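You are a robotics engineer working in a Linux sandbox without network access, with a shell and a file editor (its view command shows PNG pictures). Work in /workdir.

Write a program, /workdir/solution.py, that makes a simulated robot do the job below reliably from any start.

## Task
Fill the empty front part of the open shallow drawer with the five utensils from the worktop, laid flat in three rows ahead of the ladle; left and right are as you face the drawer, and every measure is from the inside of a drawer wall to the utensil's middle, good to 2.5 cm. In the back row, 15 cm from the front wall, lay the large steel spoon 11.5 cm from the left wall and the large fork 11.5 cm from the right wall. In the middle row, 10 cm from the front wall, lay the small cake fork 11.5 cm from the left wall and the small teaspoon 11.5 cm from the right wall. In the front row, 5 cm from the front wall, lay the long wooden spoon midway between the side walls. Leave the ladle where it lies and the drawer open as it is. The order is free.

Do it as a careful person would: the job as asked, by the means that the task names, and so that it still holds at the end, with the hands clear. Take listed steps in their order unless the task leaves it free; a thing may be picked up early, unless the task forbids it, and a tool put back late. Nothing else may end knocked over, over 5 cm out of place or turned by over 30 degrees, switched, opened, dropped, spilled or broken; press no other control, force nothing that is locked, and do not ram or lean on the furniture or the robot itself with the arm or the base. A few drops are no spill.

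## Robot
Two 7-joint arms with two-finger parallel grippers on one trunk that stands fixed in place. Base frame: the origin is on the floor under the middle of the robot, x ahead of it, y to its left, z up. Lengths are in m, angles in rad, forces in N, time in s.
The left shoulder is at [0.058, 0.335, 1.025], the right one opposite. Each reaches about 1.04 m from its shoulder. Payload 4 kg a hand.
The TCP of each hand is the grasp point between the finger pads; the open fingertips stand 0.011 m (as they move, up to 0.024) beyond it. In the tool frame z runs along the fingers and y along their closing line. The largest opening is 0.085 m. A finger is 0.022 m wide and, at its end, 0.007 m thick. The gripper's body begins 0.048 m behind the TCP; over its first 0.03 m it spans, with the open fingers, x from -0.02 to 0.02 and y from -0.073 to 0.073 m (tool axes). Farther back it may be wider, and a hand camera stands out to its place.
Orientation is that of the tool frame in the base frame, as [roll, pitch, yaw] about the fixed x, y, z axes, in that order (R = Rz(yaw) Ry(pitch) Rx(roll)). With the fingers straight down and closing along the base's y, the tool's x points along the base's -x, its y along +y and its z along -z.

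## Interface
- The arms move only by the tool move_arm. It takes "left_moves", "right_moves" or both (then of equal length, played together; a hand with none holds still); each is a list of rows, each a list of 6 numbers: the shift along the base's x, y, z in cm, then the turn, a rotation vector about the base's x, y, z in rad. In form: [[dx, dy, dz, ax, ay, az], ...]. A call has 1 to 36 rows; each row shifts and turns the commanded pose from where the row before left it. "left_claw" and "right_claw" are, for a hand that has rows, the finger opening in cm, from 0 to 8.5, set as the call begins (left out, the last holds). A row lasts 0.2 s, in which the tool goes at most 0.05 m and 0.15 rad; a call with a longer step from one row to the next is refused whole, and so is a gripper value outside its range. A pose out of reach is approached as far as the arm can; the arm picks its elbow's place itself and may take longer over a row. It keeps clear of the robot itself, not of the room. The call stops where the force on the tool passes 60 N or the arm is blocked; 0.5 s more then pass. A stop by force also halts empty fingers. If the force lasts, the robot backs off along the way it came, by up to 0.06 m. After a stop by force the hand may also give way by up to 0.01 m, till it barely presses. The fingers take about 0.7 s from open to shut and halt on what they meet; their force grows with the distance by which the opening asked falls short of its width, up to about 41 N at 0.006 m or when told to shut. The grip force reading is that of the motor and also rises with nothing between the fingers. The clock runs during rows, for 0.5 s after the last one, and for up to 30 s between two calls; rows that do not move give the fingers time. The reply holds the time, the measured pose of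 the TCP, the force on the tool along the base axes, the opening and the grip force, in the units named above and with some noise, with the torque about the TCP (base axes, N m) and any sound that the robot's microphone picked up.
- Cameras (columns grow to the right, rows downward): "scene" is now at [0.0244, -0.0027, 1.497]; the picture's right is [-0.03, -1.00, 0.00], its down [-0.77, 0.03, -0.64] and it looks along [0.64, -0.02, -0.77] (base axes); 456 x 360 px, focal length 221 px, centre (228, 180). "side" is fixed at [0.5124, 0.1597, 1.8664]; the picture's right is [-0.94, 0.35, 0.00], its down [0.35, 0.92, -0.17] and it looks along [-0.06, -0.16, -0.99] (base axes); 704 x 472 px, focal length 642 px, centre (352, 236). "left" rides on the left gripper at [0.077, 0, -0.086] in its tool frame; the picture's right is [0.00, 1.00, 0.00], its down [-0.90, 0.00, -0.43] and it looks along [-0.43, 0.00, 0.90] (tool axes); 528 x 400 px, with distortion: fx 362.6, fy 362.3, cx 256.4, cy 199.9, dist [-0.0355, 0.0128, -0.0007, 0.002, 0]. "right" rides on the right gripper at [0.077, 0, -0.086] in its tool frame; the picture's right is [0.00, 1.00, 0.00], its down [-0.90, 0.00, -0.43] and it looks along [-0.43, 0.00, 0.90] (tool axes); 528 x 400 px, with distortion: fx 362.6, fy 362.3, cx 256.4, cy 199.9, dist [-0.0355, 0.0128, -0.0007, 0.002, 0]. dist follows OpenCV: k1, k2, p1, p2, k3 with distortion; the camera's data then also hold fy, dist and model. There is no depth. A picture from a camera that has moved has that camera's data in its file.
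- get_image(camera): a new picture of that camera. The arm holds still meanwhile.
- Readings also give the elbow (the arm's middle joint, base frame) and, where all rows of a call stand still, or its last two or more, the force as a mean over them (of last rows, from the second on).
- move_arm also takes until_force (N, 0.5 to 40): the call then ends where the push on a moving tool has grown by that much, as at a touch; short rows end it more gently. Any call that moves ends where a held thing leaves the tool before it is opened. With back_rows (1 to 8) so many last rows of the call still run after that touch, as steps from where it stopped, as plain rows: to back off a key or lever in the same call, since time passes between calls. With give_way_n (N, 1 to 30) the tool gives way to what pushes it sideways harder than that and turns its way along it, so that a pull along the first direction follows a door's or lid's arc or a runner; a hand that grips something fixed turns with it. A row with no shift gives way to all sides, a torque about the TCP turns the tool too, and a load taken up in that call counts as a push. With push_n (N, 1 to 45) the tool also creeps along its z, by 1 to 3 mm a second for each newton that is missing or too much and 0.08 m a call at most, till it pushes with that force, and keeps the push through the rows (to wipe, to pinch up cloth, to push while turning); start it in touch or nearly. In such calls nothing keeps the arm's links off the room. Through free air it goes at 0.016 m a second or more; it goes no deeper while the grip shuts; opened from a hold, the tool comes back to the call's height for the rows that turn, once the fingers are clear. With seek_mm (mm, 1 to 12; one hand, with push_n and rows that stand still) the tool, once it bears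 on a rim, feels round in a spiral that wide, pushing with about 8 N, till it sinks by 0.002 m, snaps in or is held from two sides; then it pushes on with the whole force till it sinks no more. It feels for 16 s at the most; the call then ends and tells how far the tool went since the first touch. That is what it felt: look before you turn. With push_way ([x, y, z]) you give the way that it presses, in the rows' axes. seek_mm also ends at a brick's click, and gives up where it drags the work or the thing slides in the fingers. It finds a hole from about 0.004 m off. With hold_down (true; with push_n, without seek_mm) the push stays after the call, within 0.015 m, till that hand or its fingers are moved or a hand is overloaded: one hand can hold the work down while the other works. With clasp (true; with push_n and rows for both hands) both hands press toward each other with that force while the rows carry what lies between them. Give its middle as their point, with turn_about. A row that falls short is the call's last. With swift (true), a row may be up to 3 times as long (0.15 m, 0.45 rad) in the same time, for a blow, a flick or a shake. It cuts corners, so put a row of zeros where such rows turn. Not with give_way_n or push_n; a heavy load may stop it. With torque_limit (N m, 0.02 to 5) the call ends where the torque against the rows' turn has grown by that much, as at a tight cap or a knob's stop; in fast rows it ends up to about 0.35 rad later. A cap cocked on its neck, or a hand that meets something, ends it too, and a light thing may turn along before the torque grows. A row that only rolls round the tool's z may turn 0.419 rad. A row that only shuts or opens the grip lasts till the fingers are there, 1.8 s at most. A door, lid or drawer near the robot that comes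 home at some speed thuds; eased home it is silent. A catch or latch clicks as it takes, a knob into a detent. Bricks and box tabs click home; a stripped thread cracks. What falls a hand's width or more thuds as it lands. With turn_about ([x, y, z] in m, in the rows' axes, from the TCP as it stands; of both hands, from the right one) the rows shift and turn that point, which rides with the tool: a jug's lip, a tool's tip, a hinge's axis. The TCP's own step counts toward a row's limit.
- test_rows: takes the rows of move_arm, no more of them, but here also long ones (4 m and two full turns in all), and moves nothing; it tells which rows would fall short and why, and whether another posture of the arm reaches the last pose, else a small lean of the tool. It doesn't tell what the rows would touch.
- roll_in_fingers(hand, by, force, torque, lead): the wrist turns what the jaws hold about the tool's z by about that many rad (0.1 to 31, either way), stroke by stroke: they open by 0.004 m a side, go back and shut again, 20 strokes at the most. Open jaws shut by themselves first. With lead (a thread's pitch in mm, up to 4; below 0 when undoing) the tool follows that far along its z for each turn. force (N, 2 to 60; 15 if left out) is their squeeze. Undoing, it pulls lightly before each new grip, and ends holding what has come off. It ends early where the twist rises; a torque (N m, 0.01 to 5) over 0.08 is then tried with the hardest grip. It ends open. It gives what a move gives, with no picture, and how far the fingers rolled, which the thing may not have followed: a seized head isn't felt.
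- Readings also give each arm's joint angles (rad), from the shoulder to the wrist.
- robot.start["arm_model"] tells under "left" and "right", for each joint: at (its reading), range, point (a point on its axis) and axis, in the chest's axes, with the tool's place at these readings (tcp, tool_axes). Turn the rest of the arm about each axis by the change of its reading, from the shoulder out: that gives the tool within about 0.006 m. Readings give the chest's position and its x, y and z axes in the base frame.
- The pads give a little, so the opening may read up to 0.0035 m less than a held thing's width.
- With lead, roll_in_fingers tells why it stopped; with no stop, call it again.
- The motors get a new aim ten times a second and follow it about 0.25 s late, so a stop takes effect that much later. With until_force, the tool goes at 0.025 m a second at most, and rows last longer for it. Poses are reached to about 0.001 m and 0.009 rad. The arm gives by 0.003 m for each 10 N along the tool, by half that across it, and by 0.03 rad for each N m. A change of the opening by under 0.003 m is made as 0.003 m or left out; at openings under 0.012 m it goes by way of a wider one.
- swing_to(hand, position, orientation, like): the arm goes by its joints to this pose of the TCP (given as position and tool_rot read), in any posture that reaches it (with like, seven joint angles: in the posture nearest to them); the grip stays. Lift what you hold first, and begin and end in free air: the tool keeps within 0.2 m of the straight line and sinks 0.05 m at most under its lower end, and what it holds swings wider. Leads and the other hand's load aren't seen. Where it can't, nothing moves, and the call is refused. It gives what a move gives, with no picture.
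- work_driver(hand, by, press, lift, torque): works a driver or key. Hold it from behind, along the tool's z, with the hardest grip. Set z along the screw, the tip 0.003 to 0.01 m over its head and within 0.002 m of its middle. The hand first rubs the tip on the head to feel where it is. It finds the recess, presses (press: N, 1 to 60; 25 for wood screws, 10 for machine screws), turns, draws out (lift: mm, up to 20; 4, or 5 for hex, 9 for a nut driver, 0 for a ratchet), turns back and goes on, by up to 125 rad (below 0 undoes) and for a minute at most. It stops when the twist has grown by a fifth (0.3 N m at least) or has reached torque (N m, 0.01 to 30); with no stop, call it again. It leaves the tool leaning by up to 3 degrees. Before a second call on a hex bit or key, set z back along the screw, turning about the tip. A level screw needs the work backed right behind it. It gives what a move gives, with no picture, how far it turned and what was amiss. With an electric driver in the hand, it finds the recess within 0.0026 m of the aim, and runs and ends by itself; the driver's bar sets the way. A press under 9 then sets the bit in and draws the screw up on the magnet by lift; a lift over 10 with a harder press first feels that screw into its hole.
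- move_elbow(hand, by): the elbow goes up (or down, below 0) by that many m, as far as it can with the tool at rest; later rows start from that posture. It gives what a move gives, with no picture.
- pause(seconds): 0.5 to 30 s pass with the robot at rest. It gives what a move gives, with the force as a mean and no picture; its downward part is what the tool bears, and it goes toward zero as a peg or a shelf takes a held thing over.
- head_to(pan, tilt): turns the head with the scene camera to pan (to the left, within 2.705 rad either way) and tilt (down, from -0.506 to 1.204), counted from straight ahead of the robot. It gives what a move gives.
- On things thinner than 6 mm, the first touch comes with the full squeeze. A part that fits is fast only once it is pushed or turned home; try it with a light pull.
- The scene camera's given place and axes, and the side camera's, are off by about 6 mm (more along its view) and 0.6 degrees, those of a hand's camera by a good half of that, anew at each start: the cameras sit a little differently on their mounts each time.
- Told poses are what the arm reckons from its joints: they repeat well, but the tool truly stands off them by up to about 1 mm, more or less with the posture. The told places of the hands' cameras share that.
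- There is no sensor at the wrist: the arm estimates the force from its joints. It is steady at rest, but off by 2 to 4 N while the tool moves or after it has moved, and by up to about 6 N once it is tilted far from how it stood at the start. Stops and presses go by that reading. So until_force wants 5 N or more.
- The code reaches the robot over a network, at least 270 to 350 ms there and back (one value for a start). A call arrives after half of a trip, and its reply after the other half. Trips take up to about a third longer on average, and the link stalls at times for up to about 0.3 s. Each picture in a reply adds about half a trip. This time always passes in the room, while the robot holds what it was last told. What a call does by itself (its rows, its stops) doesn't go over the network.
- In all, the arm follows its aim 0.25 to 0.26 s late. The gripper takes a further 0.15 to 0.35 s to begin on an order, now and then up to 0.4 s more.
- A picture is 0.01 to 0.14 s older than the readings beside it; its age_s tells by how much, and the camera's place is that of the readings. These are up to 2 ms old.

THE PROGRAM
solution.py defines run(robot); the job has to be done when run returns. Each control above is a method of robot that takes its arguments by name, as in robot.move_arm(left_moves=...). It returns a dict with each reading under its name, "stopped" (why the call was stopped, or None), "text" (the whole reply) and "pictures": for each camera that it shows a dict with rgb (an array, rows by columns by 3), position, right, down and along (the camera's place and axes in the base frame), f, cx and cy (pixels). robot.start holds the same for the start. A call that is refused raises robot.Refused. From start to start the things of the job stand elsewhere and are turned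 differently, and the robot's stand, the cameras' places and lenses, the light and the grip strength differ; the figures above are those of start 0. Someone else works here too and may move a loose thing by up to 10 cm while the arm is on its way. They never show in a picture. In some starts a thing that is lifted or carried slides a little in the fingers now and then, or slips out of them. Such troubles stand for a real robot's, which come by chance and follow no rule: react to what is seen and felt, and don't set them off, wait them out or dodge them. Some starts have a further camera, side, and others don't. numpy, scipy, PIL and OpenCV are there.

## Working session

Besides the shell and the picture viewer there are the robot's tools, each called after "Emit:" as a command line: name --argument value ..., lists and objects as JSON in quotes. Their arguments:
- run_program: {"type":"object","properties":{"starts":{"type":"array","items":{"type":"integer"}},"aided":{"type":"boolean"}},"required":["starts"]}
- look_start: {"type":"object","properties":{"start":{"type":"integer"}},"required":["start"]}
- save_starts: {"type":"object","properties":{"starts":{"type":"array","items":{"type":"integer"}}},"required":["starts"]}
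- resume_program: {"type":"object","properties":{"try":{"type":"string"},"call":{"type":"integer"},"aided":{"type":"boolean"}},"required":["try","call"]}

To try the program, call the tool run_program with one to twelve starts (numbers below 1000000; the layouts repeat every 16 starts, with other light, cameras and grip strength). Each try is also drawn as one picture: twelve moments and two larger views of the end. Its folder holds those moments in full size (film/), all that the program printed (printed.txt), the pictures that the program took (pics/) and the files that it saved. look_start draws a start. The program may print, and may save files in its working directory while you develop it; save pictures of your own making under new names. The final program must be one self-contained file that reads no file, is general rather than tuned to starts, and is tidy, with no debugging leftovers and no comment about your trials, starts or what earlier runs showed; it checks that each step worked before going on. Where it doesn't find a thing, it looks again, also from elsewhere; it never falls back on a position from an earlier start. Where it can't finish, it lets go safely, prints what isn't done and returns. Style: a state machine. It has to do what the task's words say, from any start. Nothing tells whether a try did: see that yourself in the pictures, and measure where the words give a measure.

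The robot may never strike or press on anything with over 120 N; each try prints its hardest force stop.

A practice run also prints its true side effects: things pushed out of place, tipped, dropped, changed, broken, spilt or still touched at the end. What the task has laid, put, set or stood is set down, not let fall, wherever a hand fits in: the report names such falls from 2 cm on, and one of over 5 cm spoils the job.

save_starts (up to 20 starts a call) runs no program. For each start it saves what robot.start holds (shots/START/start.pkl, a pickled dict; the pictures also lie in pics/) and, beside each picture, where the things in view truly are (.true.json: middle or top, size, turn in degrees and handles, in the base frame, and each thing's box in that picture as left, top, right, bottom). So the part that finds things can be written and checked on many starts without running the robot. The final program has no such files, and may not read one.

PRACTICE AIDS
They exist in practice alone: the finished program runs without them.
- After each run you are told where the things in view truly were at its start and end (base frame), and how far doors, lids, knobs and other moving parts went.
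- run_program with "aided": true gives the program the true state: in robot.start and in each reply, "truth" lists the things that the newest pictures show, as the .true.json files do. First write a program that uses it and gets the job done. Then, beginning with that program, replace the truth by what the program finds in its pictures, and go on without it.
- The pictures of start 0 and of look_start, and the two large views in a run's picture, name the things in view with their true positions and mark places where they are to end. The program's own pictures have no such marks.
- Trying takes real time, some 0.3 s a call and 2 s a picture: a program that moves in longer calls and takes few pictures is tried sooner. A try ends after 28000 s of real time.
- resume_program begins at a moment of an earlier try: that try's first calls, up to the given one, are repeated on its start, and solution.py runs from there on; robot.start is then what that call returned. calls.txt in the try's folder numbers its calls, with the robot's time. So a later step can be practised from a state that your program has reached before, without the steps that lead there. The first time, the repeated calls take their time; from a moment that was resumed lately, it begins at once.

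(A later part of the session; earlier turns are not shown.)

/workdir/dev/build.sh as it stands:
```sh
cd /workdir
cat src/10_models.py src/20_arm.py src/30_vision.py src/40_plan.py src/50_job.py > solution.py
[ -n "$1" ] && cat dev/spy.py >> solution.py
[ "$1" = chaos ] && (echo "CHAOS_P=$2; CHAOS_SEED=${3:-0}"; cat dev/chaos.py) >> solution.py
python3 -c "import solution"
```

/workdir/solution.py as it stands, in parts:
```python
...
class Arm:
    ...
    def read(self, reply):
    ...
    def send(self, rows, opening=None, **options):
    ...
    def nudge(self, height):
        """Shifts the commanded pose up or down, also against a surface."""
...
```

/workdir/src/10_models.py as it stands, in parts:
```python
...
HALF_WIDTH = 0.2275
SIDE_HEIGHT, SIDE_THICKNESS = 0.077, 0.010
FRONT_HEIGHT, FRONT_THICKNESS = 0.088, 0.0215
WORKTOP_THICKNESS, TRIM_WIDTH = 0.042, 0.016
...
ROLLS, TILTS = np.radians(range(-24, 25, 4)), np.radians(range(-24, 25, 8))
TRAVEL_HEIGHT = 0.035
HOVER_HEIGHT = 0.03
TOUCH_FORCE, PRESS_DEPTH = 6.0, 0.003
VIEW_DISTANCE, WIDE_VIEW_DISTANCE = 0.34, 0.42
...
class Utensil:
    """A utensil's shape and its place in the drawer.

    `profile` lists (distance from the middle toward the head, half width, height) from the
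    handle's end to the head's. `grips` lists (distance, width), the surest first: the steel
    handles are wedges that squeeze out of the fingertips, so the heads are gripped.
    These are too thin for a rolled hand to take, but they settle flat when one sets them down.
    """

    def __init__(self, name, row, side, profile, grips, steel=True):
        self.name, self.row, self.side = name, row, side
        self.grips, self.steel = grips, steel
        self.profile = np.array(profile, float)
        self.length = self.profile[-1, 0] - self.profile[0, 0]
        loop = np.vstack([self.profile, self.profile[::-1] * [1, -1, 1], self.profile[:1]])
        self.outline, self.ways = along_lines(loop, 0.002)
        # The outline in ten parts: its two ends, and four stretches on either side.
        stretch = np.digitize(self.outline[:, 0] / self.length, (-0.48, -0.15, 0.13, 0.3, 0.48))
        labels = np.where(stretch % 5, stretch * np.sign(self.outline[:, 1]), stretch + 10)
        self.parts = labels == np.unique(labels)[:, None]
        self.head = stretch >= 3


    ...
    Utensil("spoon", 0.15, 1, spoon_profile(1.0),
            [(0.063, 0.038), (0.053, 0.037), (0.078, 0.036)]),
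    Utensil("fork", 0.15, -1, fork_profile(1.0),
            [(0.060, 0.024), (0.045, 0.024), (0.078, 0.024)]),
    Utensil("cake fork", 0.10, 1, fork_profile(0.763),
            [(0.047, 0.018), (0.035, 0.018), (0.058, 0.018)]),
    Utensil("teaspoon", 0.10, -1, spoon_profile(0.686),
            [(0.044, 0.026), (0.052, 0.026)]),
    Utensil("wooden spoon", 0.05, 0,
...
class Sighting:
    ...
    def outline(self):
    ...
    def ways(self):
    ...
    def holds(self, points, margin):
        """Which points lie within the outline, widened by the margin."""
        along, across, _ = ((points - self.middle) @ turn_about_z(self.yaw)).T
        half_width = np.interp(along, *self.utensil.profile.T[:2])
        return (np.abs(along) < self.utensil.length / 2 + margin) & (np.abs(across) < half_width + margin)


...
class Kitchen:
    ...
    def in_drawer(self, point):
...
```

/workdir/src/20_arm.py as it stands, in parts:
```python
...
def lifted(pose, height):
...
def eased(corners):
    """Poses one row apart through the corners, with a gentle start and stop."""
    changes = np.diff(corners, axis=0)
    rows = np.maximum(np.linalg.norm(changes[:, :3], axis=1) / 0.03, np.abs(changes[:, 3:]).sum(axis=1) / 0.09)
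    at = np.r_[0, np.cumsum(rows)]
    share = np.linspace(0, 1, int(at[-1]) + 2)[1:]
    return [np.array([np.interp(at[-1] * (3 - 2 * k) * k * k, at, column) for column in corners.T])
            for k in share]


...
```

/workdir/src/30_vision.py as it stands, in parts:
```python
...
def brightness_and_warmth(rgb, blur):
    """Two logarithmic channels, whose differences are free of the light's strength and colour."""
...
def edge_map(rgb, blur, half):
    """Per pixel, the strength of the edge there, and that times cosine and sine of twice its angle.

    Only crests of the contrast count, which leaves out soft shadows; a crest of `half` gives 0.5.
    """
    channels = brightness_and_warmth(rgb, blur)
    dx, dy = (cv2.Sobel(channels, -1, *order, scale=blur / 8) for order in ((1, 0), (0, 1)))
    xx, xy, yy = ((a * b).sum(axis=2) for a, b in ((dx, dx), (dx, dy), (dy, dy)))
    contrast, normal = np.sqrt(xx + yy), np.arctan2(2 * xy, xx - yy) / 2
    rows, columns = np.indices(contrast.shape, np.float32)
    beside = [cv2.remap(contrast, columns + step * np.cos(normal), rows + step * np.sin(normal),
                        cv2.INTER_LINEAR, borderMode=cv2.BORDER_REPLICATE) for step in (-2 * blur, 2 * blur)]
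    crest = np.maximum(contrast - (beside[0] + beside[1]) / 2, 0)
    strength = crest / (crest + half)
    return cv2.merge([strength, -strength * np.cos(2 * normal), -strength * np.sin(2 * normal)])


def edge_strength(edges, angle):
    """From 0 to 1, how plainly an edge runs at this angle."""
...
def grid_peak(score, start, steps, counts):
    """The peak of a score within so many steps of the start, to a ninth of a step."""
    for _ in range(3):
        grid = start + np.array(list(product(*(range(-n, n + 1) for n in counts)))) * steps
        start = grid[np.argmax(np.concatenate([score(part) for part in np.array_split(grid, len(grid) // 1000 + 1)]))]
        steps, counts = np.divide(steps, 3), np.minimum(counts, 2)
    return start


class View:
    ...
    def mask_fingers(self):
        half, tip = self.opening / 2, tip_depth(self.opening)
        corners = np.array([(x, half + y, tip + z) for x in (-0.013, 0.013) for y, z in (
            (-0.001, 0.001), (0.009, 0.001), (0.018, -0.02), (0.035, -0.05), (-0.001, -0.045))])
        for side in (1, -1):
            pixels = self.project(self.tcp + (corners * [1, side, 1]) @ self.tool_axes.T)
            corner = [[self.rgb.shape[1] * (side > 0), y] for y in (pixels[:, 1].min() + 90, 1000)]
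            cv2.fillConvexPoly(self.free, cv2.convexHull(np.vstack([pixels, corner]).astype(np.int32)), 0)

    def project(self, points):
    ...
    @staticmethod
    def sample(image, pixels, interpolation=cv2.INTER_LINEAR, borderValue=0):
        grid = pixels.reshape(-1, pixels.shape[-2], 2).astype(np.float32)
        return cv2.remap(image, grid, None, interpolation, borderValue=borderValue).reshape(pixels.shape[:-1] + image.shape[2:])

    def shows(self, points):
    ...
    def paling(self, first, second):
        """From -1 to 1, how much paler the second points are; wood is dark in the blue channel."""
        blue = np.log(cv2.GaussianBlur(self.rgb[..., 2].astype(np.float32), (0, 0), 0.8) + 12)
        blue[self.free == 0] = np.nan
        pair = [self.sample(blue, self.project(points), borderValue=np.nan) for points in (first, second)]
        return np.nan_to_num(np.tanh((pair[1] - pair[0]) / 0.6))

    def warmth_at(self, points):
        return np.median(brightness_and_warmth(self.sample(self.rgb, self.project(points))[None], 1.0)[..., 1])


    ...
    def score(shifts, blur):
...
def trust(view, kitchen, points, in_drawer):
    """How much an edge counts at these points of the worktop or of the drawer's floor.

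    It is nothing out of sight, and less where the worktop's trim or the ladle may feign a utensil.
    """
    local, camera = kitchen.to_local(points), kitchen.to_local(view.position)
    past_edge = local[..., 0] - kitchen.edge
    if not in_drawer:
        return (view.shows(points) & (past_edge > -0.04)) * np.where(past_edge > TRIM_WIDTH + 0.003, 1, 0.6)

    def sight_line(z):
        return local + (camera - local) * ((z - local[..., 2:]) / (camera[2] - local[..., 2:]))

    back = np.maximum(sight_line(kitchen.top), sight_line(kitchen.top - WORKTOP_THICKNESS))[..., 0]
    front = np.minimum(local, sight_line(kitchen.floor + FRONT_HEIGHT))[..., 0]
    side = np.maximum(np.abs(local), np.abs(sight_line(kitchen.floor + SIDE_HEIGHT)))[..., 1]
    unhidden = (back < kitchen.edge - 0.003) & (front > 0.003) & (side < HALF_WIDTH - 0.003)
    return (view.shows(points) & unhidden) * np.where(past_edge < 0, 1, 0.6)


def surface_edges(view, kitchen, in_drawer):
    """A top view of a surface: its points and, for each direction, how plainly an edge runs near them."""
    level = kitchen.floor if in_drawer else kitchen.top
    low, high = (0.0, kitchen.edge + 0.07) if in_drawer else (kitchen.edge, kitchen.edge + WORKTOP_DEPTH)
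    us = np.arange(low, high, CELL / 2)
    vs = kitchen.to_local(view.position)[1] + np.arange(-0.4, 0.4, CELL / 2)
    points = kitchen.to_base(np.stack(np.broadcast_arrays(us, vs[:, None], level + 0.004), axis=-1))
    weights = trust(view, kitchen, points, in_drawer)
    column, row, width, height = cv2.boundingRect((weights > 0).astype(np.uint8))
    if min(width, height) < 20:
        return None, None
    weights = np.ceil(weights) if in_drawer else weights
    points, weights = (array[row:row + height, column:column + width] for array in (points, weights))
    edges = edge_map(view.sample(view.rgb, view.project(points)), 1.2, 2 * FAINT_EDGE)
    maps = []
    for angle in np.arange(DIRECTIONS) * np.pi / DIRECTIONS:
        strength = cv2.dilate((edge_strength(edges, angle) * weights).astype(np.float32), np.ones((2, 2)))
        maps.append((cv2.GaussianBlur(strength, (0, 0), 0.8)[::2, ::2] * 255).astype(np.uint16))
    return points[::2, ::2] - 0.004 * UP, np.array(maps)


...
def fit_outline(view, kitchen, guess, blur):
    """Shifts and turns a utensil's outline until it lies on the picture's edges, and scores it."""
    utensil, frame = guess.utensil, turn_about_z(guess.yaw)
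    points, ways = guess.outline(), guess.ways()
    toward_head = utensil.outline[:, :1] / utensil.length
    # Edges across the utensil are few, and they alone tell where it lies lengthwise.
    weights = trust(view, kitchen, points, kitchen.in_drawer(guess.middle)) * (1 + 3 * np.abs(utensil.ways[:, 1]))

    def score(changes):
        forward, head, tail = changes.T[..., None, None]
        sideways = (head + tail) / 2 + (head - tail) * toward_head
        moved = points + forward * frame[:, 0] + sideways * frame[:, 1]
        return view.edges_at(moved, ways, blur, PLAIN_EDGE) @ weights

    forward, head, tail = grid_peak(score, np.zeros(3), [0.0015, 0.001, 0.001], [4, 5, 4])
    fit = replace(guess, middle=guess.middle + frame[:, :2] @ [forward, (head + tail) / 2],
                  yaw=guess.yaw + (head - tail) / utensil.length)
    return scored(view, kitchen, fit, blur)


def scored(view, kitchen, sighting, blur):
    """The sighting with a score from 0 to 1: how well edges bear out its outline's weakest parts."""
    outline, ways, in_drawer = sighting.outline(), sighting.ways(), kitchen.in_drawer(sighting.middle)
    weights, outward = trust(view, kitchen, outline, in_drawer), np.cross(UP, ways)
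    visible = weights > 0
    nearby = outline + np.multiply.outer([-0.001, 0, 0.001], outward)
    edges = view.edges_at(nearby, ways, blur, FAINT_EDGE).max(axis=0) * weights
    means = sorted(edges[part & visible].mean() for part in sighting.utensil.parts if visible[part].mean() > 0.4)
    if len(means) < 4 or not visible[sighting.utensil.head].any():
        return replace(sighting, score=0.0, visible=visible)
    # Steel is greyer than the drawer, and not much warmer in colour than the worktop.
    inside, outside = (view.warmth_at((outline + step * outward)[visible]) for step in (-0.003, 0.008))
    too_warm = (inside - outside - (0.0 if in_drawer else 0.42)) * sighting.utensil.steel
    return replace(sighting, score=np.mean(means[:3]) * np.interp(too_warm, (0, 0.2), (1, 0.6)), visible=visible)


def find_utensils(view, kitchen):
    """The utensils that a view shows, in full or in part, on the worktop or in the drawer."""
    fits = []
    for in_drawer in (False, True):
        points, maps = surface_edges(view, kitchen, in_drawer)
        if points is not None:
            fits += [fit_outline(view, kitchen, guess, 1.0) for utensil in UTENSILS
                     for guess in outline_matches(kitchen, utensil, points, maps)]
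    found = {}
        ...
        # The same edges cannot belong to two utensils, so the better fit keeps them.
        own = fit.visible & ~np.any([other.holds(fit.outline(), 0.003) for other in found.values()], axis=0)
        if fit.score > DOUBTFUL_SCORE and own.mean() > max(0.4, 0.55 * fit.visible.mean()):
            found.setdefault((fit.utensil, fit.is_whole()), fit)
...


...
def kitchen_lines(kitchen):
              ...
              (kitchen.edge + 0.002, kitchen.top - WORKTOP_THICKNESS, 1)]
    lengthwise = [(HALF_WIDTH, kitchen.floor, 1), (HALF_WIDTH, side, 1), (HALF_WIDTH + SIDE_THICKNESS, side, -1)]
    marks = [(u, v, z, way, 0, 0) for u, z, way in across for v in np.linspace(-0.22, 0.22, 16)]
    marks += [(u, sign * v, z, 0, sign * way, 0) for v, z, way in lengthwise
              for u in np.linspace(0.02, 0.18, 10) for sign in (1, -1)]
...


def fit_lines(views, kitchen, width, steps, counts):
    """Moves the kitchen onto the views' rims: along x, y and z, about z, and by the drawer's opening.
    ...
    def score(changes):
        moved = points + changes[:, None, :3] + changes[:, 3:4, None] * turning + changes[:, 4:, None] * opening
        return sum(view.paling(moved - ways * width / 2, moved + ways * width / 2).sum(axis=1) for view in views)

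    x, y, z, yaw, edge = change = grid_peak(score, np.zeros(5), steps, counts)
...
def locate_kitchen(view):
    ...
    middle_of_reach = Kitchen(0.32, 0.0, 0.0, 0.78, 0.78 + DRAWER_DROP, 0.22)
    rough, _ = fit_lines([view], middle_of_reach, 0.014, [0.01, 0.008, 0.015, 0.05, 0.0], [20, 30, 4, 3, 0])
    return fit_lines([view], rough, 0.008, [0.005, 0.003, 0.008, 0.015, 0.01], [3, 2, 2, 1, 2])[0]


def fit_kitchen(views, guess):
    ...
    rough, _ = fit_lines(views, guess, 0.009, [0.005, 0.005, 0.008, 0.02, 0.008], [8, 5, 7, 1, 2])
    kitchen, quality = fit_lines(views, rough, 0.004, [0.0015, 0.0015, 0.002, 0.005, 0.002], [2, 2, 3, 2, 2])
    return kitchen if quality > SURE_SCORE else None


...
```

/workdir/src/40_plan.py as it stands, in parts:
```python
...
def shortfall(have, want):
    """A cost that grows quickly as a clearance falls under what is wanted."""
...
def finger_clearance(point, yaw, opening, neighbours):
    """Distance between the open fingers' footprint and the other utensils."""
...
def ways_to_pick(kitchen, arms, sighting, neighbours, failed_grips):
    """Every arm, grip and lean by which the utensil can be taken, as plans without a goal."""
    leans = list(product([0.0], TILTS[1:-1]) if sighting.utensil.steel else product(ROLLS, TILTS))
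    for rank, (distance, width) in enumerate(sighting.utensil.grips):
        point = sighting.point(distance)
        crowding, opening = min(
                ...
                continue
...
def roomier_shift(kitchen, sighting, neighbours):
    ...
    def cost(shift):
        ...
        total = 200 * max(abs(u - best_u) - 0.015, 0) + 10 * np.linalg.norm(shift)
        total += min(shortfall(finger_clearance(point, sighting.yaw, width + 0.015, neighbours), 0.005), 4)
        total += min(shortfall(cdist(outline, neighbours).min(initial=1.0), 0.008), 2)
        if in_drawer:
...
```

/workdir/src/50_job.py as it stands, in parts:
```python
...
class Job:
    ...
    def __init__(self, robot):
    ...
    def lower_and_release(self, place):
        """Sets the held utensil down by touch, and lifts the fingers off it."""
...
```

```bash
cd /workdir; cat src/50_job.py
```

```text
# ---------------------------------------------------------------- the job


class State(Enum):
    FIND_DRAWER = auto()
    SURVEY = auto()
    CHOOSE = auto()
    APPROACH = auto()
    SLIDE = auto()
    GRIP = auto()
    CARRY = auto()
    SET_DOWN = auto()
    CHECK = auto()
    SEARCH = auto()
    RECOVER = auto()
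    INSPECT = auto()
    FINISH = auto()


class Job:
    """Each state is the method of its name, and returns the state that comes next."""

    def __init__(self, robot):
        self.robot = robot
        self.troubles = (Blocked, Dropped, robot.Refused)
        self.arms = [Arm(robot, "left"), Arm(robot, "right")]
        self.arm = None  # the one at work; the other is parked
        self.kitchen = None
        self.seen, self.glimpses = {}, {}
        self.fallen = set()  # these are to be set down by hand again, wherever they have landed
        self.tries = dict.fromkeys(UTENSILS, 0)
        self.failed_grips = {utensil: [] for utensil in UTENSILS}
        self.utensil = self.plan = None
        self.inspected = False

    def run(self):
        state, in_a_row = State.FIND_DRAWER, 0
        for _ in range(MAX_STEPS):
            if state is State.FINISH or in_a_row >= MAX_TROUBLES:
                break
            try:
                state, in_a_row = getattr(self, state.name.lower())(), 0
            except self.troubles as trouble:
                print(f"{state.name}: {trouble}")
                state, in_a_row = State.RECOVER if self.kitchen else State.FIND_DRAWER, in_a_row + 1
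                if isinstance(trouble, Dropped) and self.arm.pose[2] > self.kitchen.floor + FRONT_HEIGHT - 0.02:
                    self.fallen.add(self.utensil)
        self.finish()

    # ------------------------------------------------------------ helpers

    def use(self, arm):
        if self.arm not in (None, arm):
            self.rise()
            self.arm.park()
        self.arm = arm

    def nearer_arm(self, point):
        """The arm on the point's side, or the one at work if the point is near the middle."""
        return self.arms[0] if point[1] > -0.06 * self.arm.side else self.arms[1]

    def rise(self):
        """Draws the hand back until it is well over the worktop."""
        height = self.kitchen.top + 0.08 - self.arm.pose[2] if self.kitchen else 0
        if height > 0.002:
            self.arm.move(drawn_back(self.arm.pose, height), exact=False)

    def view_of(self, point, distance, yaw=None):
        self.rise()
        self.arm.move(self.arm.viewing_pose(point, distance, yaw), opening=FULL_OPENING, exact=False)
        return self.arm.look()

    def drawer_view(self, kitchen, spread):
        """A view of the working arm's half of the drawer, with its front and side walls."""
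        middle = kitchen.to_base([0.11, spread * self.arm.side, kitchen.floor])
        return self.view_of(middle, WIDE_VIEW_DISTANCE)

    def note(self, view, expected=None):
        """Notes the utensils that a view shows in full, or for the most part where they were
        expected, and returns them. A doubtful sighting does not overrule a better one."""
        noted = []
        for new in find_utensils(view, self.kitchen):
            old = self.seen.get(new.utensil, new)
            confirms = (expected is not None and new.utensil is expected.utensil
                        and new.visible.mean() > 0.6 and new.shift_from(expected) < 0.03)
            if new.utensil in noted or not (new.is_whole() or confirms):
                self.glimpses[new.utensil] = new
            elif new.shift_from(old) < 0.03 or new.score > min(old.score, SURE_SCORE):
                self.seen[new.utensil] = new
                noted.append(new.utensil)
        return noted

    def look_at(self, point, yaw=None, expected=None):
        """Looks from above; in the drawer, from where the walls and the worktop hide least."""
        u, v, z = self.kitchen.to_local(point)
        if self.kitchen.in_drawer(point):
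            point = self.kitchen.to_base([np.clip(u, 0.06, 0.13), v, z])
        return self.note(self.view_of(point, VIEW_DISTANCE, yaw), expected)

    def is_found(self, utensil):
        return utensil in self.seen and self.seen[utensil].score > SURE_SCORE

    def sweep(self, places, wanted):
        """Looks at one place after the other, and in between wherever a part of a wanted
        utensil has shown, until all of them are found."""
        for place in places:
            for utensil in wanted:
                if utensil in self.glimpses and not self.is_found(utensil):
                    glimpse = self.glimpses.pop(utensil)
                    self.use(self.nearer_arm(glimpse.middle))
                    self.look_at(glimpse.middle, expected=glimpse)
            if all(map(self.is_found, wanted)):
                break
            self.use(self.nearer_arm(place))
            self.look_at(place)

    def measure_drawer(self, arms):
        views = []
        for arm in arms:
            self.use(arm)
            views.append(self.drawer_view(self.kitchen, 0.06))
        self.kitchen = refit_drawer(views, self.kitchen)
        for view in views:
            self.note(view)

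    def others(self, utensil):
        return [other for other in self.seen.values() if other.utensil is not utensil]

    def is_laid(self, utensil, margin=None):
        """Whether the utensil has been set down at its goal; less is asked after many tries."""
        margin = margin or (WELL_PLACED if self.tries[utensil] < MAX_TRIES // 2 else TOLERANCE)
        return (utensil in self.seen and utensil not in self.fallen
                and self.kitchen.misplacement(self.seen[utensil]) <= margin)

    def is_open(self, utensil):
        return not self.is_laid(utensil) and self.tries[utensil] < MAX_TRIES

    def goal_is_free(self, utensil):
        return not any(self.is_open(other.utensil) and self.kitchen.in_the_way(other, utensil)
                       for other in self.others(utensil))

    def replan(self):
        utensil = self.utensil
        self.plan = make_plan(self.kitchen, self.arms, self.seen[utensil], self.others(utensil),
                              self.failed_grips[utensil], self.goal_is_free(utensil))
        self.use(self.plan.arm)

    def descend_over(self, pose, opening):
        """Brings the hand from above the worktop's level to just over a pose."""
        over = drawn_back(pose, self.kitchen.top + 0.08 - pose[2])
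        self.arm.move(over, drawn_back(pose, HOVER_HEIGHT), opening=opening)

    def lower_and_release(self, place):
        """Sets the held utensil down by touch, and lifts the fingers off it."""
        arm = self.arm
        if not arm.press_on(place):
            raise Blocked("nothing was felt under the utensil")
        arm.nudge(PRESS_DEPTH + 0.001)
        arm.holding = False
        self.fallen.discard(self.utensil)
        arm.set_opening(arm.opening + RELEASE_GAP)
        arm.move(lifted(arm.pose, 0.008), drawn_back(arm.pose, HOVER_HEIGHT), exact=False)

    # ------------------------------------------------------------ states

    def find_drawer(self):
        """Finds the drawer from the head, then measures it with both hands; else looks anew."""
        for arm in self.arms:
            arm.park()
        self.arm = None
        for pan, tilt, spread in ((0.0, 0.95, 0.12), (0.25, 1.1, 0.17), (-0.25, 0.8, 0.07)):
            self.robot.head_to(pan=pan, tilt=tilt)
            guess = locate_kitchen(View(self.robot.get_image(camera="scene")["pictures"]["scene"]))
            views = []
            for arm in self.arms:
                self.use(arm)
                worktop = guess.to_base([guess.edge + 0.12, (spread + 0.04) * arm.side, guess.top])
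                pair = [self.drawer_view(guess, spread), self.view_of(worktop, VIEW_DISTANCE)]
                calibrate_camera(arm, pair)
                views += pair
            self.kitchen = fit_kitchen(views, guess)
            if self.kitchen:
                for view in views:
                    self.note(view)
                return State.SURVEY
            self.arm.park()
        return State.FINISH

    def survey(self):
        self.sweep([self.kitchen.to_base([self.kitchen.edge + 0.14, v, self.kitchen.top])
                    for v in (-0.06, 0.06, 0.28, -0.28)], UTENSILS)
        return State.CHOOSE

    def choose(self):
        """Tidies the drawer before bringing more; what was held last lies on top, and goes first."""
        def order(utensil):
            if utensil not in self.seen:
                return (2 if self.tries[utensil] > MAX_TRIES // 4 else -1,)
            if self.kitchen.in_drawer(self.seen[utensil].middle):
                return 0, utensil is not self.utensil, not self.goal_is_free(utensil)
            return (1,)

        open_jobs = list(filter(self.is_open, UTENSILS))
        if not open_jobs:
            return State.FINISH if self.inspected else State.INSPECT
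        self.utensil, self.inspected = min(open_jobs, key=order), False
        self.glimpses.clear()
        self.tries[self.utensil] += 1
        return State.APPROACH if self.utensil in self.seen else State.SEARCH

    def approach(self):
        """Looks at the utensil from above, then again from just over the grip, as it may be moved."""
        self.replan()
        expected = self.seen[self.utensil]
        if self.utensil not in self.look_at(expected.middle, self.plan.pick[3], expected):
            return State.SEARCH
        if self.is_laid(self.utensil):
            return State.CHOOSE
        self.replan()
        sighting, plan = self.seen[self.utensil], self.plan
        if plan.cost > AWKWARD:
            return State.SLIDE
        self.descend_over(plan.pick, plan.opening)
        nearby = follow_utensil(self.arm.look(), self.kitchen, sighting)
        if nearby is None:
            print(f"The {self.utensil.name} is not where it was seen.")
            self.failed_grips[self.utensil].append(plan.distance)
            return State.CHOOSE if sighting.score > SURE_SCORE else State.SEARCH
        self.seen[self.utensil] = nearby
        point = nearby.point(plan.distance)
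        angles = plan.pick[3:] + [wrap(nearby.yaw - sighting.yaw), 0, 0]
        self.plan = replace(plan, pick=touching_pose(point, angles, plan.opening))
        return State.GRIP

    def slide(self):
        """Slides a utensil that cannot be gripped where it lies, under a light fingertip."""
        sighting = self.seen[self.utensil]
        way = plan_slide(self.kitchen, self.arms, sighting, self.others(self.utensil))
        if way is None:
            print(f"The {self.utensil.name} lies out of the hands' reach.")
            self.tries[self.utensil] = MAX_TRIES
            return State.CHOOSE
        arm, start, end = way
        self.use(arm)
        self.descend_over(start, 0.0)
        if arm.press_on(start):
            arm.nudge(0.001)
            arm.send(arm.rows_through(np.linspace(start, end, 13)))
            arm.move(lifted(arm.pose, 0.012), exact=False)
            moved = sighting.middle + (end - start)[:3]
            self.seen[self.utensil] = replace(sighting, middle=moved, score=0.0)
        self.failed_grips[self.utensil].clear()
        return State.CHOOSE

    def grip(self):
        """Shuts the fingers on the surface; the opening tells whether they hold the utensil."""
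        arm, plan = self.arm, self.plan
        arm.move(drawn_back(plan.pick, 0.016))
        if arm.press_on(plan.pick):
            if abs(plan.pick[4]) > 0.01:
                # The fingers close in the rolled plane, so the lower one has to follow the surface.
                arm.nudge((plan.width - plan.opening) / 2 * abs(np.sin(plan.pick[4])))
            arm.set_opening(0.0)
            if abs(arm.opening - plan.width + 0.001) < 0.004:
                arm.holding = True
                return State.CARRY
            arm.nudge(PRESS_DEPTH + 0.002)
            arm.set_opening(plan.opening)
        print(f"The grip on the {self.utensil.name} failed.")
        self.failed_grips[self.utensil].append(plan.distance)
        return State.CHOOSE

    def carry(self):
        arm, plan = self.arm, self.plan
        arm.move(lifted(plan.pick, 0.012), drawn_back(plan.pick, TRAVEL_HEIGHT), exact=False)
        arm.move(route(self.kitchen, plan, self.seen[self.utensil]))
        return State.SET_DOWN

    def set_down(self):
        self.lower_and_release(self.plan.place)
        self.failed_grips[self.utensil].clear()
        return State.CHECK

    def check(self):
        del self.seen[self.utensil]
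        self.look_at(self.plan.goal)
        return State.CHOOSE if self.utensil in self.seen else State.SEARCH

    def search(self):
        """Looks for a lost utensil in the drawer and on the worktop, nearest to its last place first."""
        kitchen = self.kitchen
        last = self.seen.pop(self.utensil).middle if self.utensil in self.seen else self.arm.pose[:3]
        shift = 0.03 * (self.tries[self.utensil] % 3 - 1)
        places = [kitchen.to_base([0.11, v + shift, kitchen.floor]) for v in (-0.12, 0.0, 0.12)]
        places += [kitchen.to_base([kitchen.edge + u, v + shift, kitchen.top])
                   for u in (0.1, 0.2) for v in (-0.33, -0.2, -0.07, 0.07, 0.2, 0.33)]
        self.sweep(sorted(places, key=lambda place: np.linalg.norm((place - last)[:2])), [self.utensil])
        if self.utensil not in self.seen:
            self.tries[self.utensil] += MAX_TRIES // 4
        return State.CHOOSE

    def recover(self):
        """After a slip or a stop: puts back what is still held, and looks what has moved."""
        spot = self.arm.pose[:3]
        self.rise()
        if self.arm.holding:
            self.descend_over(self.plan.pick, None)
            self.lower_and_release(self.plan.pick)
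            spot = self.plan.pick[:3]
        if self.utensil in self.seen:
            self.seen[self.utensil] = replace(self.seen[self.utensil], middle=spot, score=0.0)
        self.measure_drawer([self.arm])
        return State.CHOOSE if self.utensil is None or self.is_found(self.utensil) else State.SEARCH

    def inspect(self):
        """Measures the drawer and everything in it anew."""
        self.seen = {utensil: sighting for utensil, sighting in self.seen.items()
                     if not self.kitchen.in_drawer(sighting.middle)}
        self.measure_drawer(sorted(self.arms, key=lambda arm: arm is not self.arm))
        self.inspected = True
        return State.CHOOSE

    def finish(self):
        """Sets down what is still held, takes the hand away and tells how things stand."""
        if self.arm and self.arm.holding:
            with suppress(*self.troubles):
                self.lower_and_release(lifted(self.arm.pose, self.kitchen.floor + 0.02 - self.arm.pose[2]))
        if self.arm:
            with suppress(*self.troubles):
                self.rise()
                self.arm.park()
        missing = [utensil.name for utensil in UTENSILS if not self.is_laid(utensil, TOLERANCE)]
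        print("Not laid in place: " + ", ".join(missing) if missing else "All five utensils are laid.")


def run(robot):
    Job(robot).run()
```

```bash
cd /workdir; cp -r src /tmp/src_backup_$(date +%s); python3 - <<'E'
import re
def sub(path, old, new):
    s=open(path).read()
    assert s.count(old)==1,(path,old,s.count(old))
    open(path,'w').write(s.replace(old,new))

M='src/10_models.py'
sub(M,'''    handle's end to the head's. `grips` lists (distance, width), the surest first: the steel
    handles are wedges that squeeze out of the fingertips, so the heads are gripped.
    These are too thin for a rolled hand to take, but they settle flat when one sets them down.
    """
''','''    handle's end to the head's. `grips` lists (distance, width), the surest first: the steel
    handles are wedges that squeeze out of the fingertips, so they are only a last resort.
    The heads are too thin for a rolled hand to take, but settle flat when one sets them down.
    """
''')
sub(M,'''    def __init__(self, name, row, side, profile, grips, steel=True):
        self.name, self.row, self.side = name, row, side
        self.grips, self.steel = grips, steel
''','''    def __init__(self, name, row, side, profile, grips, last_resort=(), steel=True):
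        self.name, self.row, self.side = name, row, side
        self.grips, self.last_resort, self.steel = grips, list(last_resort), steel
''')
sub(M,'''[(0.063, 0.038), (0.053, 0.037), (0.078, 0.036)]),''','''[(0.063, 0.038), (0.053, 0.037), (0.078, 0.036)], [(0.0, 0.0135)]),''')
sub(M,'''[(0.060, 0.024), (0.045, 0.024), (0.078, 0.024)]),''','''[(0.060, 0.024), (0.045, 0.024), (0.078, 0.024)], [(0.0, 0.0135)]),''')
sub(M,'''[(0.047, 0.018), (0.035, 0.018), (0.058, 0.018)]),''','''[(0.047, 0.018), (0.035, 0.018), (0.058, 0.018)], [(0.0, 0.010)]),''')
sub(M,'''[(0.044, 0.026), (0.052, 0.026)]),''','''[(0.044, 0.026), (0.052, 0.026)], [(0.0, 0.010)]),''')
sub(M,'''TRAVEL_HEIGHT = 0.035
HOVER_HEIGHT = 0.03
''','''TRAVEL_HEIGHT, HOVER_HEIGHT = 0.035, 0.03
FALL_HEIGHT = 0.068  # the TCP's height over the drawer's floor from which on a slip is a fall
''')

P='src/40_plan.py'
sub(P,'''    leans = list(product([0.0], TILTS[1:-1]) if sighting.utensil.steel else product(ROLLS, TILTS))
    for rank, (distance, width) in enumerate(sighting.utensil.grips):
''','''    utensil = sighting.utensil
    leans = list(product([0.0], TILTS[1:-1]) if utensil.steel else product(ROLLS, TILTS))
    grips = utensil.grips + (utensil.last_resort if len(failed_grips) >= 3 else [])
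    for rank, (distance, width) in enumerate(grips):
''')

J='src/50_job.py'
sub(J,'''self.arm.pose[2] > self.kitchen.floor + FRONT_HEIGHT - 0.02:''','''self.arm.pose[2] > self.kitchen.floor + FALL_HEIGHT:''')
sub(J,'''            arm.nudge(0.001)
            arm.send(''','''            arm.nudge(PRESS_DEPTH - 0.001)
            arm.send(''')

V='src/30_vision.py'
sub(V,'''        start = grid[np.argmax(np.concatenate([score(part) for part in np.array_split(grid, len(grid) // 1000 + 1)]))]
''','''        batches = np.array_split(grid, len(grid) // 1000 + 1)
        start = grid[np.argmax(np.concatenate([score(batch) for batch in batches]))]
''')
sub(V,'''    def sample(image, pixels, interpolation=cv2.INTER_LINEAR, borderValue=0):
        grid = pixels.reshape(-1, pixels.shape[-2], 2).astype(np.float32)
        return cv2.remap(image, grid, None, interpolation, borderValue=borderValue).reshape(pixels.shape[:-1] + image.shape[2:])
''','''    def sample(image, pixels, interpolation=cv2.INTER_LINEAR, outside=0):
        grid = pixels.reshape(-1, pixels.shape[-2], 2).astype(np.float32)
        values = cv2.remap(image, grid, None, interpolation, borderValue=outside)
        return values.reshape(pixels.shape[:-1] + image.shape[2:])
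''')
sub(V,'''self.project(points), borderValue=np.nan)''','''self.project(points), outside=np.nan)''')
sub(V,'''        return np.median(brightness_and_warmth(self.sample(self.rgb, self.project(points))[None], 1.0)[..., 1])
''','''        colours = self.sample(self.rgb, self.project(points))
        return np.median(brightness_and_warmth(colours[None], 1.0)[..., 1])
''')
sub(V,'''    weights = np.ceil(weights) if in_drawer else weights
''','''    if in_drawer:  # what lies near the ladle is still proposed, and its score decides
        weights = np.ceil(weights)
''')
E
awk 'length>105 {print FILENAME": "FNR": "length}' src/*.py; python3 -m pyflakes solution.py 2>&1 | head
```

```text
src/10_models.py: 175: 106
src/20_arm.py: 65: 111
src/30_vision.py: 21: 109
src/30_vision.py: 68: 106
src/30_vision.py: 140: 108
src/30_vision.py: 153: 106
src/30_vision.py: 169: 106
src/30_vision.py: 207: 114
src/30_vision.py: 228: 113
src/30_vision.py: 234: 113
src/30_vision.py: 248: 108
src/30_vision.py: 266: 113
src/30_vision.py: 284: 112
src/30_vision.py: 285: 113
src/30_vision.py: 296: 108
src/30_vision.py: 303: 109
src/40_plan.py: 171: 107
src/50_job.py: 327: 107
python3.13: No module named pyflakes
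```

```bash
cd /workdir; python3 - <<'E'
def sub(path, old, new):
    s=open(path).read()
    assert s.count(old)==1,(path,old,s.count(old))
    open(path,'w').write(s.replace(old,new))
M='src/10_models.py';A='src/20_arm.py';V='src/30_vision.py';P='src/40_plan.py';J='src/50_job.py'
sub(M,'''        return (np.abs(along) < self.utensil.length / 2 + margin) & (np.abs(across) < half_width + margin)
''','''        half_length = self.utensil.length / 2
        return (np.abs(along) < half_length + margin) & (np.abs(across) < half_width + margin)
''')
sub(A,'''    rows = np.maximum(np.linalg.norm(changes[:, :3], axis=1) / 0.03, np.abs(changes[:, 3:]).sum(axis=1) / 0.09)
    at = np.r_[0, np.cumsum(rows)]
''','''    shifts, turns = np.linalg.norm(changes[:, :3], axis=1), np.abs(changes[:, 3:]).sum(axis=1)
    at = np.r_[0, np.cumsum(np.maximum(shifts / 0.03, turns / 0.09))]
''')
sub(V,'''                        cv2.INTER_LINEAR, borderMode=cv2.BORDER_REPLICATE) for step in (-2 * blur, 2 * blur)]
''','''                        cv2.INTER_LINEAR, borderMode=cv2.BORDER_REPLICATE)
              for step in (-2 * blur, 2 * blur)]
''')
sub(V,'''            cv2.fillConvexPoly(self.free, cv2.convexHull(np.vstack([pixels, corner]).astype(np.int32)), 0)
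''','''            hull = cv2.convexHull(np.vstack([pixels, corner]).astype(np.int32))
            cv2.fillConvexPoly(self.free, hull, 0)
''')
sub(V,'''        return (view.shows(points) & (past_edge > -0.04)) * np.where(past_edge > TRIM_WIDTH + 0.003, 1, 0.6)
''','''        on_trim = past_edge <= TRIM_WIDTH + 0.003
        return (view.shows(points) & (past_edge > -0.04)) * np.where(on_trim, 0.6, 1)
''')
sub(V,'''    """A top view of a surface: its points and, for each direction, how plainly an edge runs near them."""
''','''    """A top view of a surface: its points and, per direction, how plainly an edge runs near them."""
''')
sub(V,'''        strength = cv2.dilate((edge_strength(edges, angle) * weights).astype(np.float32), np.ones((2, 2)))
''','''        strength = (edge_strength(edges, angle) * weights).astype(np.float32)
        strength = cv2.dilate(strength, np.ones((2, 2)))
''')
sub(V,'''    # Edges across the utensil are few, and they alone tell where it lies lengthwise.
    weights = trust(view, kitchen, points, kitchen.in_drawer(guess.middle)) * (1 + 3 * np.abs(utensil.ways[:, 1]))
''','''    # Edges across the utensil are few, and they alone tell where it lies lengthwise.
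    emphasis = 1 + 3 * np.abs(utensil.ways[:, 1])
    weights = trust(view, kitchen, points, kitchen.in_drawer(guess.middle)) * emphasis
''')
sub(V,'''    means = sorted(edges[part & visible].mean() for part in sighting.utensil.parts if visible[part].mean() > 0.4)
''','''    means = sorted(edges[part & visible].mean() for part in sighting.utensil.parts
                   if visible[part].mean() > 0.4)
''')
sub(V,'''    return replace(sighting, score=np.mean(means[:3]) * np.interp(too_warm, (0, 0.2), (1, 0.6)), visible=visible)
''','''    score = np.mean(means[:3]) * np.interp(too_warm, (0, 0.2), (1, 0.6))
    return replace(sighting, score=score, visible=visible)
''')
sub(V,'''        own = fit.visible & ~np.any([other.holds(fit.outline(), 0.003) for other in found.values()], axis=0)
''','''        taken = np.any([other.holds(fit.outline(), 0.003) for other in found.values()], axis=0)
        own = fit.visible & ~taken
''')
sub(V,'''    lengthwise = [(HALF_WIDTH, kitchen.floor, 1), (HALF_WIDTH, side, 1), (HALF_WIDTH + SIDE_THICKNESS, side, -1)]
''','''    lengthwise = [(HALF_WIDTH, kitchen.floor, 1), (HALF_WIDTH, side, 1),
                  (HALF_WIDTH + SIDE_THICKNESS, side, -1)]
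''')
sub(V,'''        moved = points + changes[:, None, :3] + changes[:, 3:4, None] * turning + changes[:, 4:, None] * opening
        return sum(view.paling(moved - ways * width / 2, moved + ways * width / 2).sum(axis=1) for view in views)
''','''        moved = (points + changes[:, None, :3] + changes[:, 3:4, None] * turning
                 + changes[:, 4:, None] * opening)
        return sum(view.paling(moved - ways * width / 2, moved + ways * width / 2).sum(axis=1)
                   for view in views)
''')
sub(V,'''    rough, _ = fit_lines([view], middle_of_reach, 0.014, [0.01, 0.008, 0.015, 0.05, 0.0], [20, 30, 4, 3, 0])
''','''    rough, _ = fit_lines([view], middle_of_reach, 0.014,
                         [0.01, 0.008, 0.015, 0.05, 0.0], [20, 30, 4, 3, 0])
''')
sub(V,'''    kitchen, quality = fit_lines(views, rough, 0.004, [0.0015, 0.0015, 0.002, 0.005, 0.002], [2, 2, 3, 2, 2])
''','''    kitchen, quality = fit_lines(views, rough, 0.004,
                                 [0.0015, 0.0015, 0.002, 0.005, 0.002], [2, 2, 3, 2, 2])
''')
sub(P,'''        total += min(shortfall(finger_clearance(point, sighting.yaw, width + 0.015, neighbours), 0.005), 4)
''','''        finger_room = finger_clearance(point, sighting.yaw, width + 0.015, neighbours)
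        total += min(shortfall(finger_room, 0.005), 4)
''')
sub(J,'''            with suppress(*self.troubles):
                self.lower_and_release(lifted(self.arm.pose, self.kitchen.floor + 0.02 - self.arm.pose[2]))
''','''            with suppress(*self.troubles):
                height = self.arm.pose[2] - self.kitchen.floor
                self.lower_and_release(lifted(self.arm.pose, 0.02 - height))
''')
E
sh dev/build.sh; awk 'length>105 {print FILENAME": "FNR": "length}' solution.py
python3 - <<'E'
import ast,re
s=open('/workdir/solution.py').read()
t=ast.parse(s)
names=set()
for n in ast.walk(t):
    if isinstance(n,(ast.FunctionDef,ast.ClassDef)): names.add(n.name)
    if isinstance(n,ast.Name) and isinstance(n.ctx,ast.Store): names.add(n.id)
    if isinstance(n,ast.Attribute) and isinstance(n.ctx,ast.Store): names.add(n.attr)
    if isinstance(n,ast.alias): names.add((n.asname or n.name).split('.')[-1])
for n in sorted(names):
    if len(re.findall(r'\b'+n+r'\b',s))<2: print('once:',n)
E
cat dev/spy.py | head -70; cat dev/summ.py
```

```text
once: approach
once: carry
once: check
once: choose
once: find_drawer
once: inspect
once: recover
once: search
once: set_down
once: survey


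# ======== development wrapper
import pickle, time as _time
LOG=[]; SPY=None; TRACE=[]; NOTES=[]
class Spy:
    def __init__(s,r): s.r=r; s.start=r.start; s.Refused=r.Refused; s.truth={}; s.now=[]; s.tag=''; s.t=0; s.last={k:v for k,v in r.start.items() if k not in('pictures','text','truth')}; s.note(r.start)
    def note(s,rep):
        if rep.get('truth') is not None: s.now=rep['truth']
        for t in rep.get('truth') or []: s.truth[t['name']]=t
    def keep(s,k,rep):
        s.t=rep['time']; s.last={k:v for k,v in rep.items() if k not in('pictures','text','truth')}
        if rep['stopped'] and 'as much as was asked' not in rep['stopped']: NOTES.append(f"   stop {rep['time']} {rep['stopped'][:90]}")
        TRACE.append((s.tag,k,s.last)); return rep
    def move_arm(s,**k): return s.keep(k,s.r.move_arm(**k))
    def swing_to(s,**k): NOTES.append('   swing '+k['hand']); return s.keep({k['hand']+'_moves':[]},s.r.swing_to(**k))
    def head_to(s,**k): return s.r.head_to(**k)
    def get_image(s,camera):
        rep=s.r.get_image(camera=camera); s.note(rep)
        p=dict(rep['pictures'][camera]); p['png']=cv2.imencode('.png',p.pop('rgb'))[1]
        LOG.append((s.tag,camera,p,dict(s.last,truth=rep.get('truth'),known=dict(s.truth),kitchen=vars(JOB.kitchen) if JOB.kitchen else None)))
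        return rep
def _tell(s):
    t=SPY.truth.get(s.utensil.name); K=JOB.kitchen; u,v,_=K.to_local(s.middle)*1000
    e=''
    if t: c=np.array(t['centre']); e=f" e{s.shift_from(Sighting(s.utensil,np.r_[c[:2],s.middle[2]],np.radians(t['yaw'])))*1000:.0f}"+(f" t{t['tilt']}" if t['tilt'] else '')
    return ("" if s.is_whole() else "~")+f"{s.utensil.name[:4]}({u:.0f},{v:.0f},{np.degrees(s.yaw):.0f}) {s.score:.2f}{e}"
_find=find_utensils
def find_utensils(v,k):
    F=_find(v,k); NOTES.append(f'      pic {len(LOG)-1}: '+'; '.join(map(_tell,F))); return F
_follow=follow_utensil
def follow_utensil(v,k,s):
    f=_follow(v,k,s); NOTES.append(f'      near {len(LOG)-1}: '+(_tell(f) if f else 'None')); return f
def _wrap(name):
    f=getattr(Job,name)
    def g(self):
        SPY.tag=name+':'+(self.utensil.name if self.utensil else '')
        try: return f(self)
        finally:
            a,p=self.arm,self.plan; x=''
            if name=='grip': x=f' {a.name} s={p.distance} open={p.opening:.3f} w={a.opening:.4f} pick={np.degrees(p.pick[3:]).round()} place={np.degrees(p.place[3:]).round()} cost={p.cost:.1f} dz={(a.pose[2]-p.pick[2])*1000:.0f}'+('' if self.kitchen.in_drawer(p.goal) else ' STAGE')
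            if name=='carry': x=f' w={a.opening:.4f}'
            if name in('find_drawer','recover','inspect') and self.kitchen: x=' '+str(np.round(list(vars(self.kitchen).values()),4).tolist())
            if name!='choose': NOTES.append(f'{SPY.t:6.1f} {SPY.tag}'+x)
    setattr(Job,name,g)
for _s in State: _wrap(_s.name.lower())
def run(robot):
    global SPY,JOB
    SPY=Spy(robot); JOB=Job(SPY)
    try: JOB.run()
    finally:
        pickle.dump(LOG,open('log.pkl','wb')); pickle.dump(TRACE,open('trace.pkl','wb')); open('notes.txt','w').write('\n'.join(NOTES)+'\n')
import sys,re,glob,collections
for r in sorted(glob.glob(f'/workdir/runs/{sys.argv[1]}_*')):
    N=open(r+'/notes.txt').read().split('\n'); out=[]
    for i,l in enumerate(N):
        m=re.match(r'\s*([\d.]+) (\w+):(.*)',l)
        if 'chaos' in l and not m: out.append('\n  DROP'+l.split('[')[1].replace(' 0.',' .').rstrip(']')+':')
        elif 'left the tool' in l: out.append('slip')
        elif l.startswith('   stop'): out.append('STOP')
        elif m:
            st,nm=m[2],m[3][:4]
            if st in('recover','search','slide','check'):
                pic=next((x for x in N[i-1::-1] if x.startswith('      pic')),''); s=re.search(r'(?<!~)'+nm+r'(\(.*?\)) ([\d.]+)( e\d+)?( t\d+)?',pic)
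                out.append({'recover':'R','search':'S','slide':'SLIDE','check':'ok'}[st]+('' if st=='slide' else ' '+nm+((s[1]+(s[4] or '') if st!='check' else '') if s else '?')))
            if st=='grip':
                w=re.search(r'open=([\d.]+) w=([\d.]+)',l)
                if abs(float(w[1])-float(w[2]))<0.003: out.append('MISS '+nm)
                elif 'STAGE' in l and nm!='wood': out.append('stage '+nm)
        elif 'near' in l and 'None' in l: out.append('nearNone')
    print(r.split('/')[-1],' '.join(out))
```

```bash
cd /workdir; sh dev/build.sh spy
```

```text
(no output)
```

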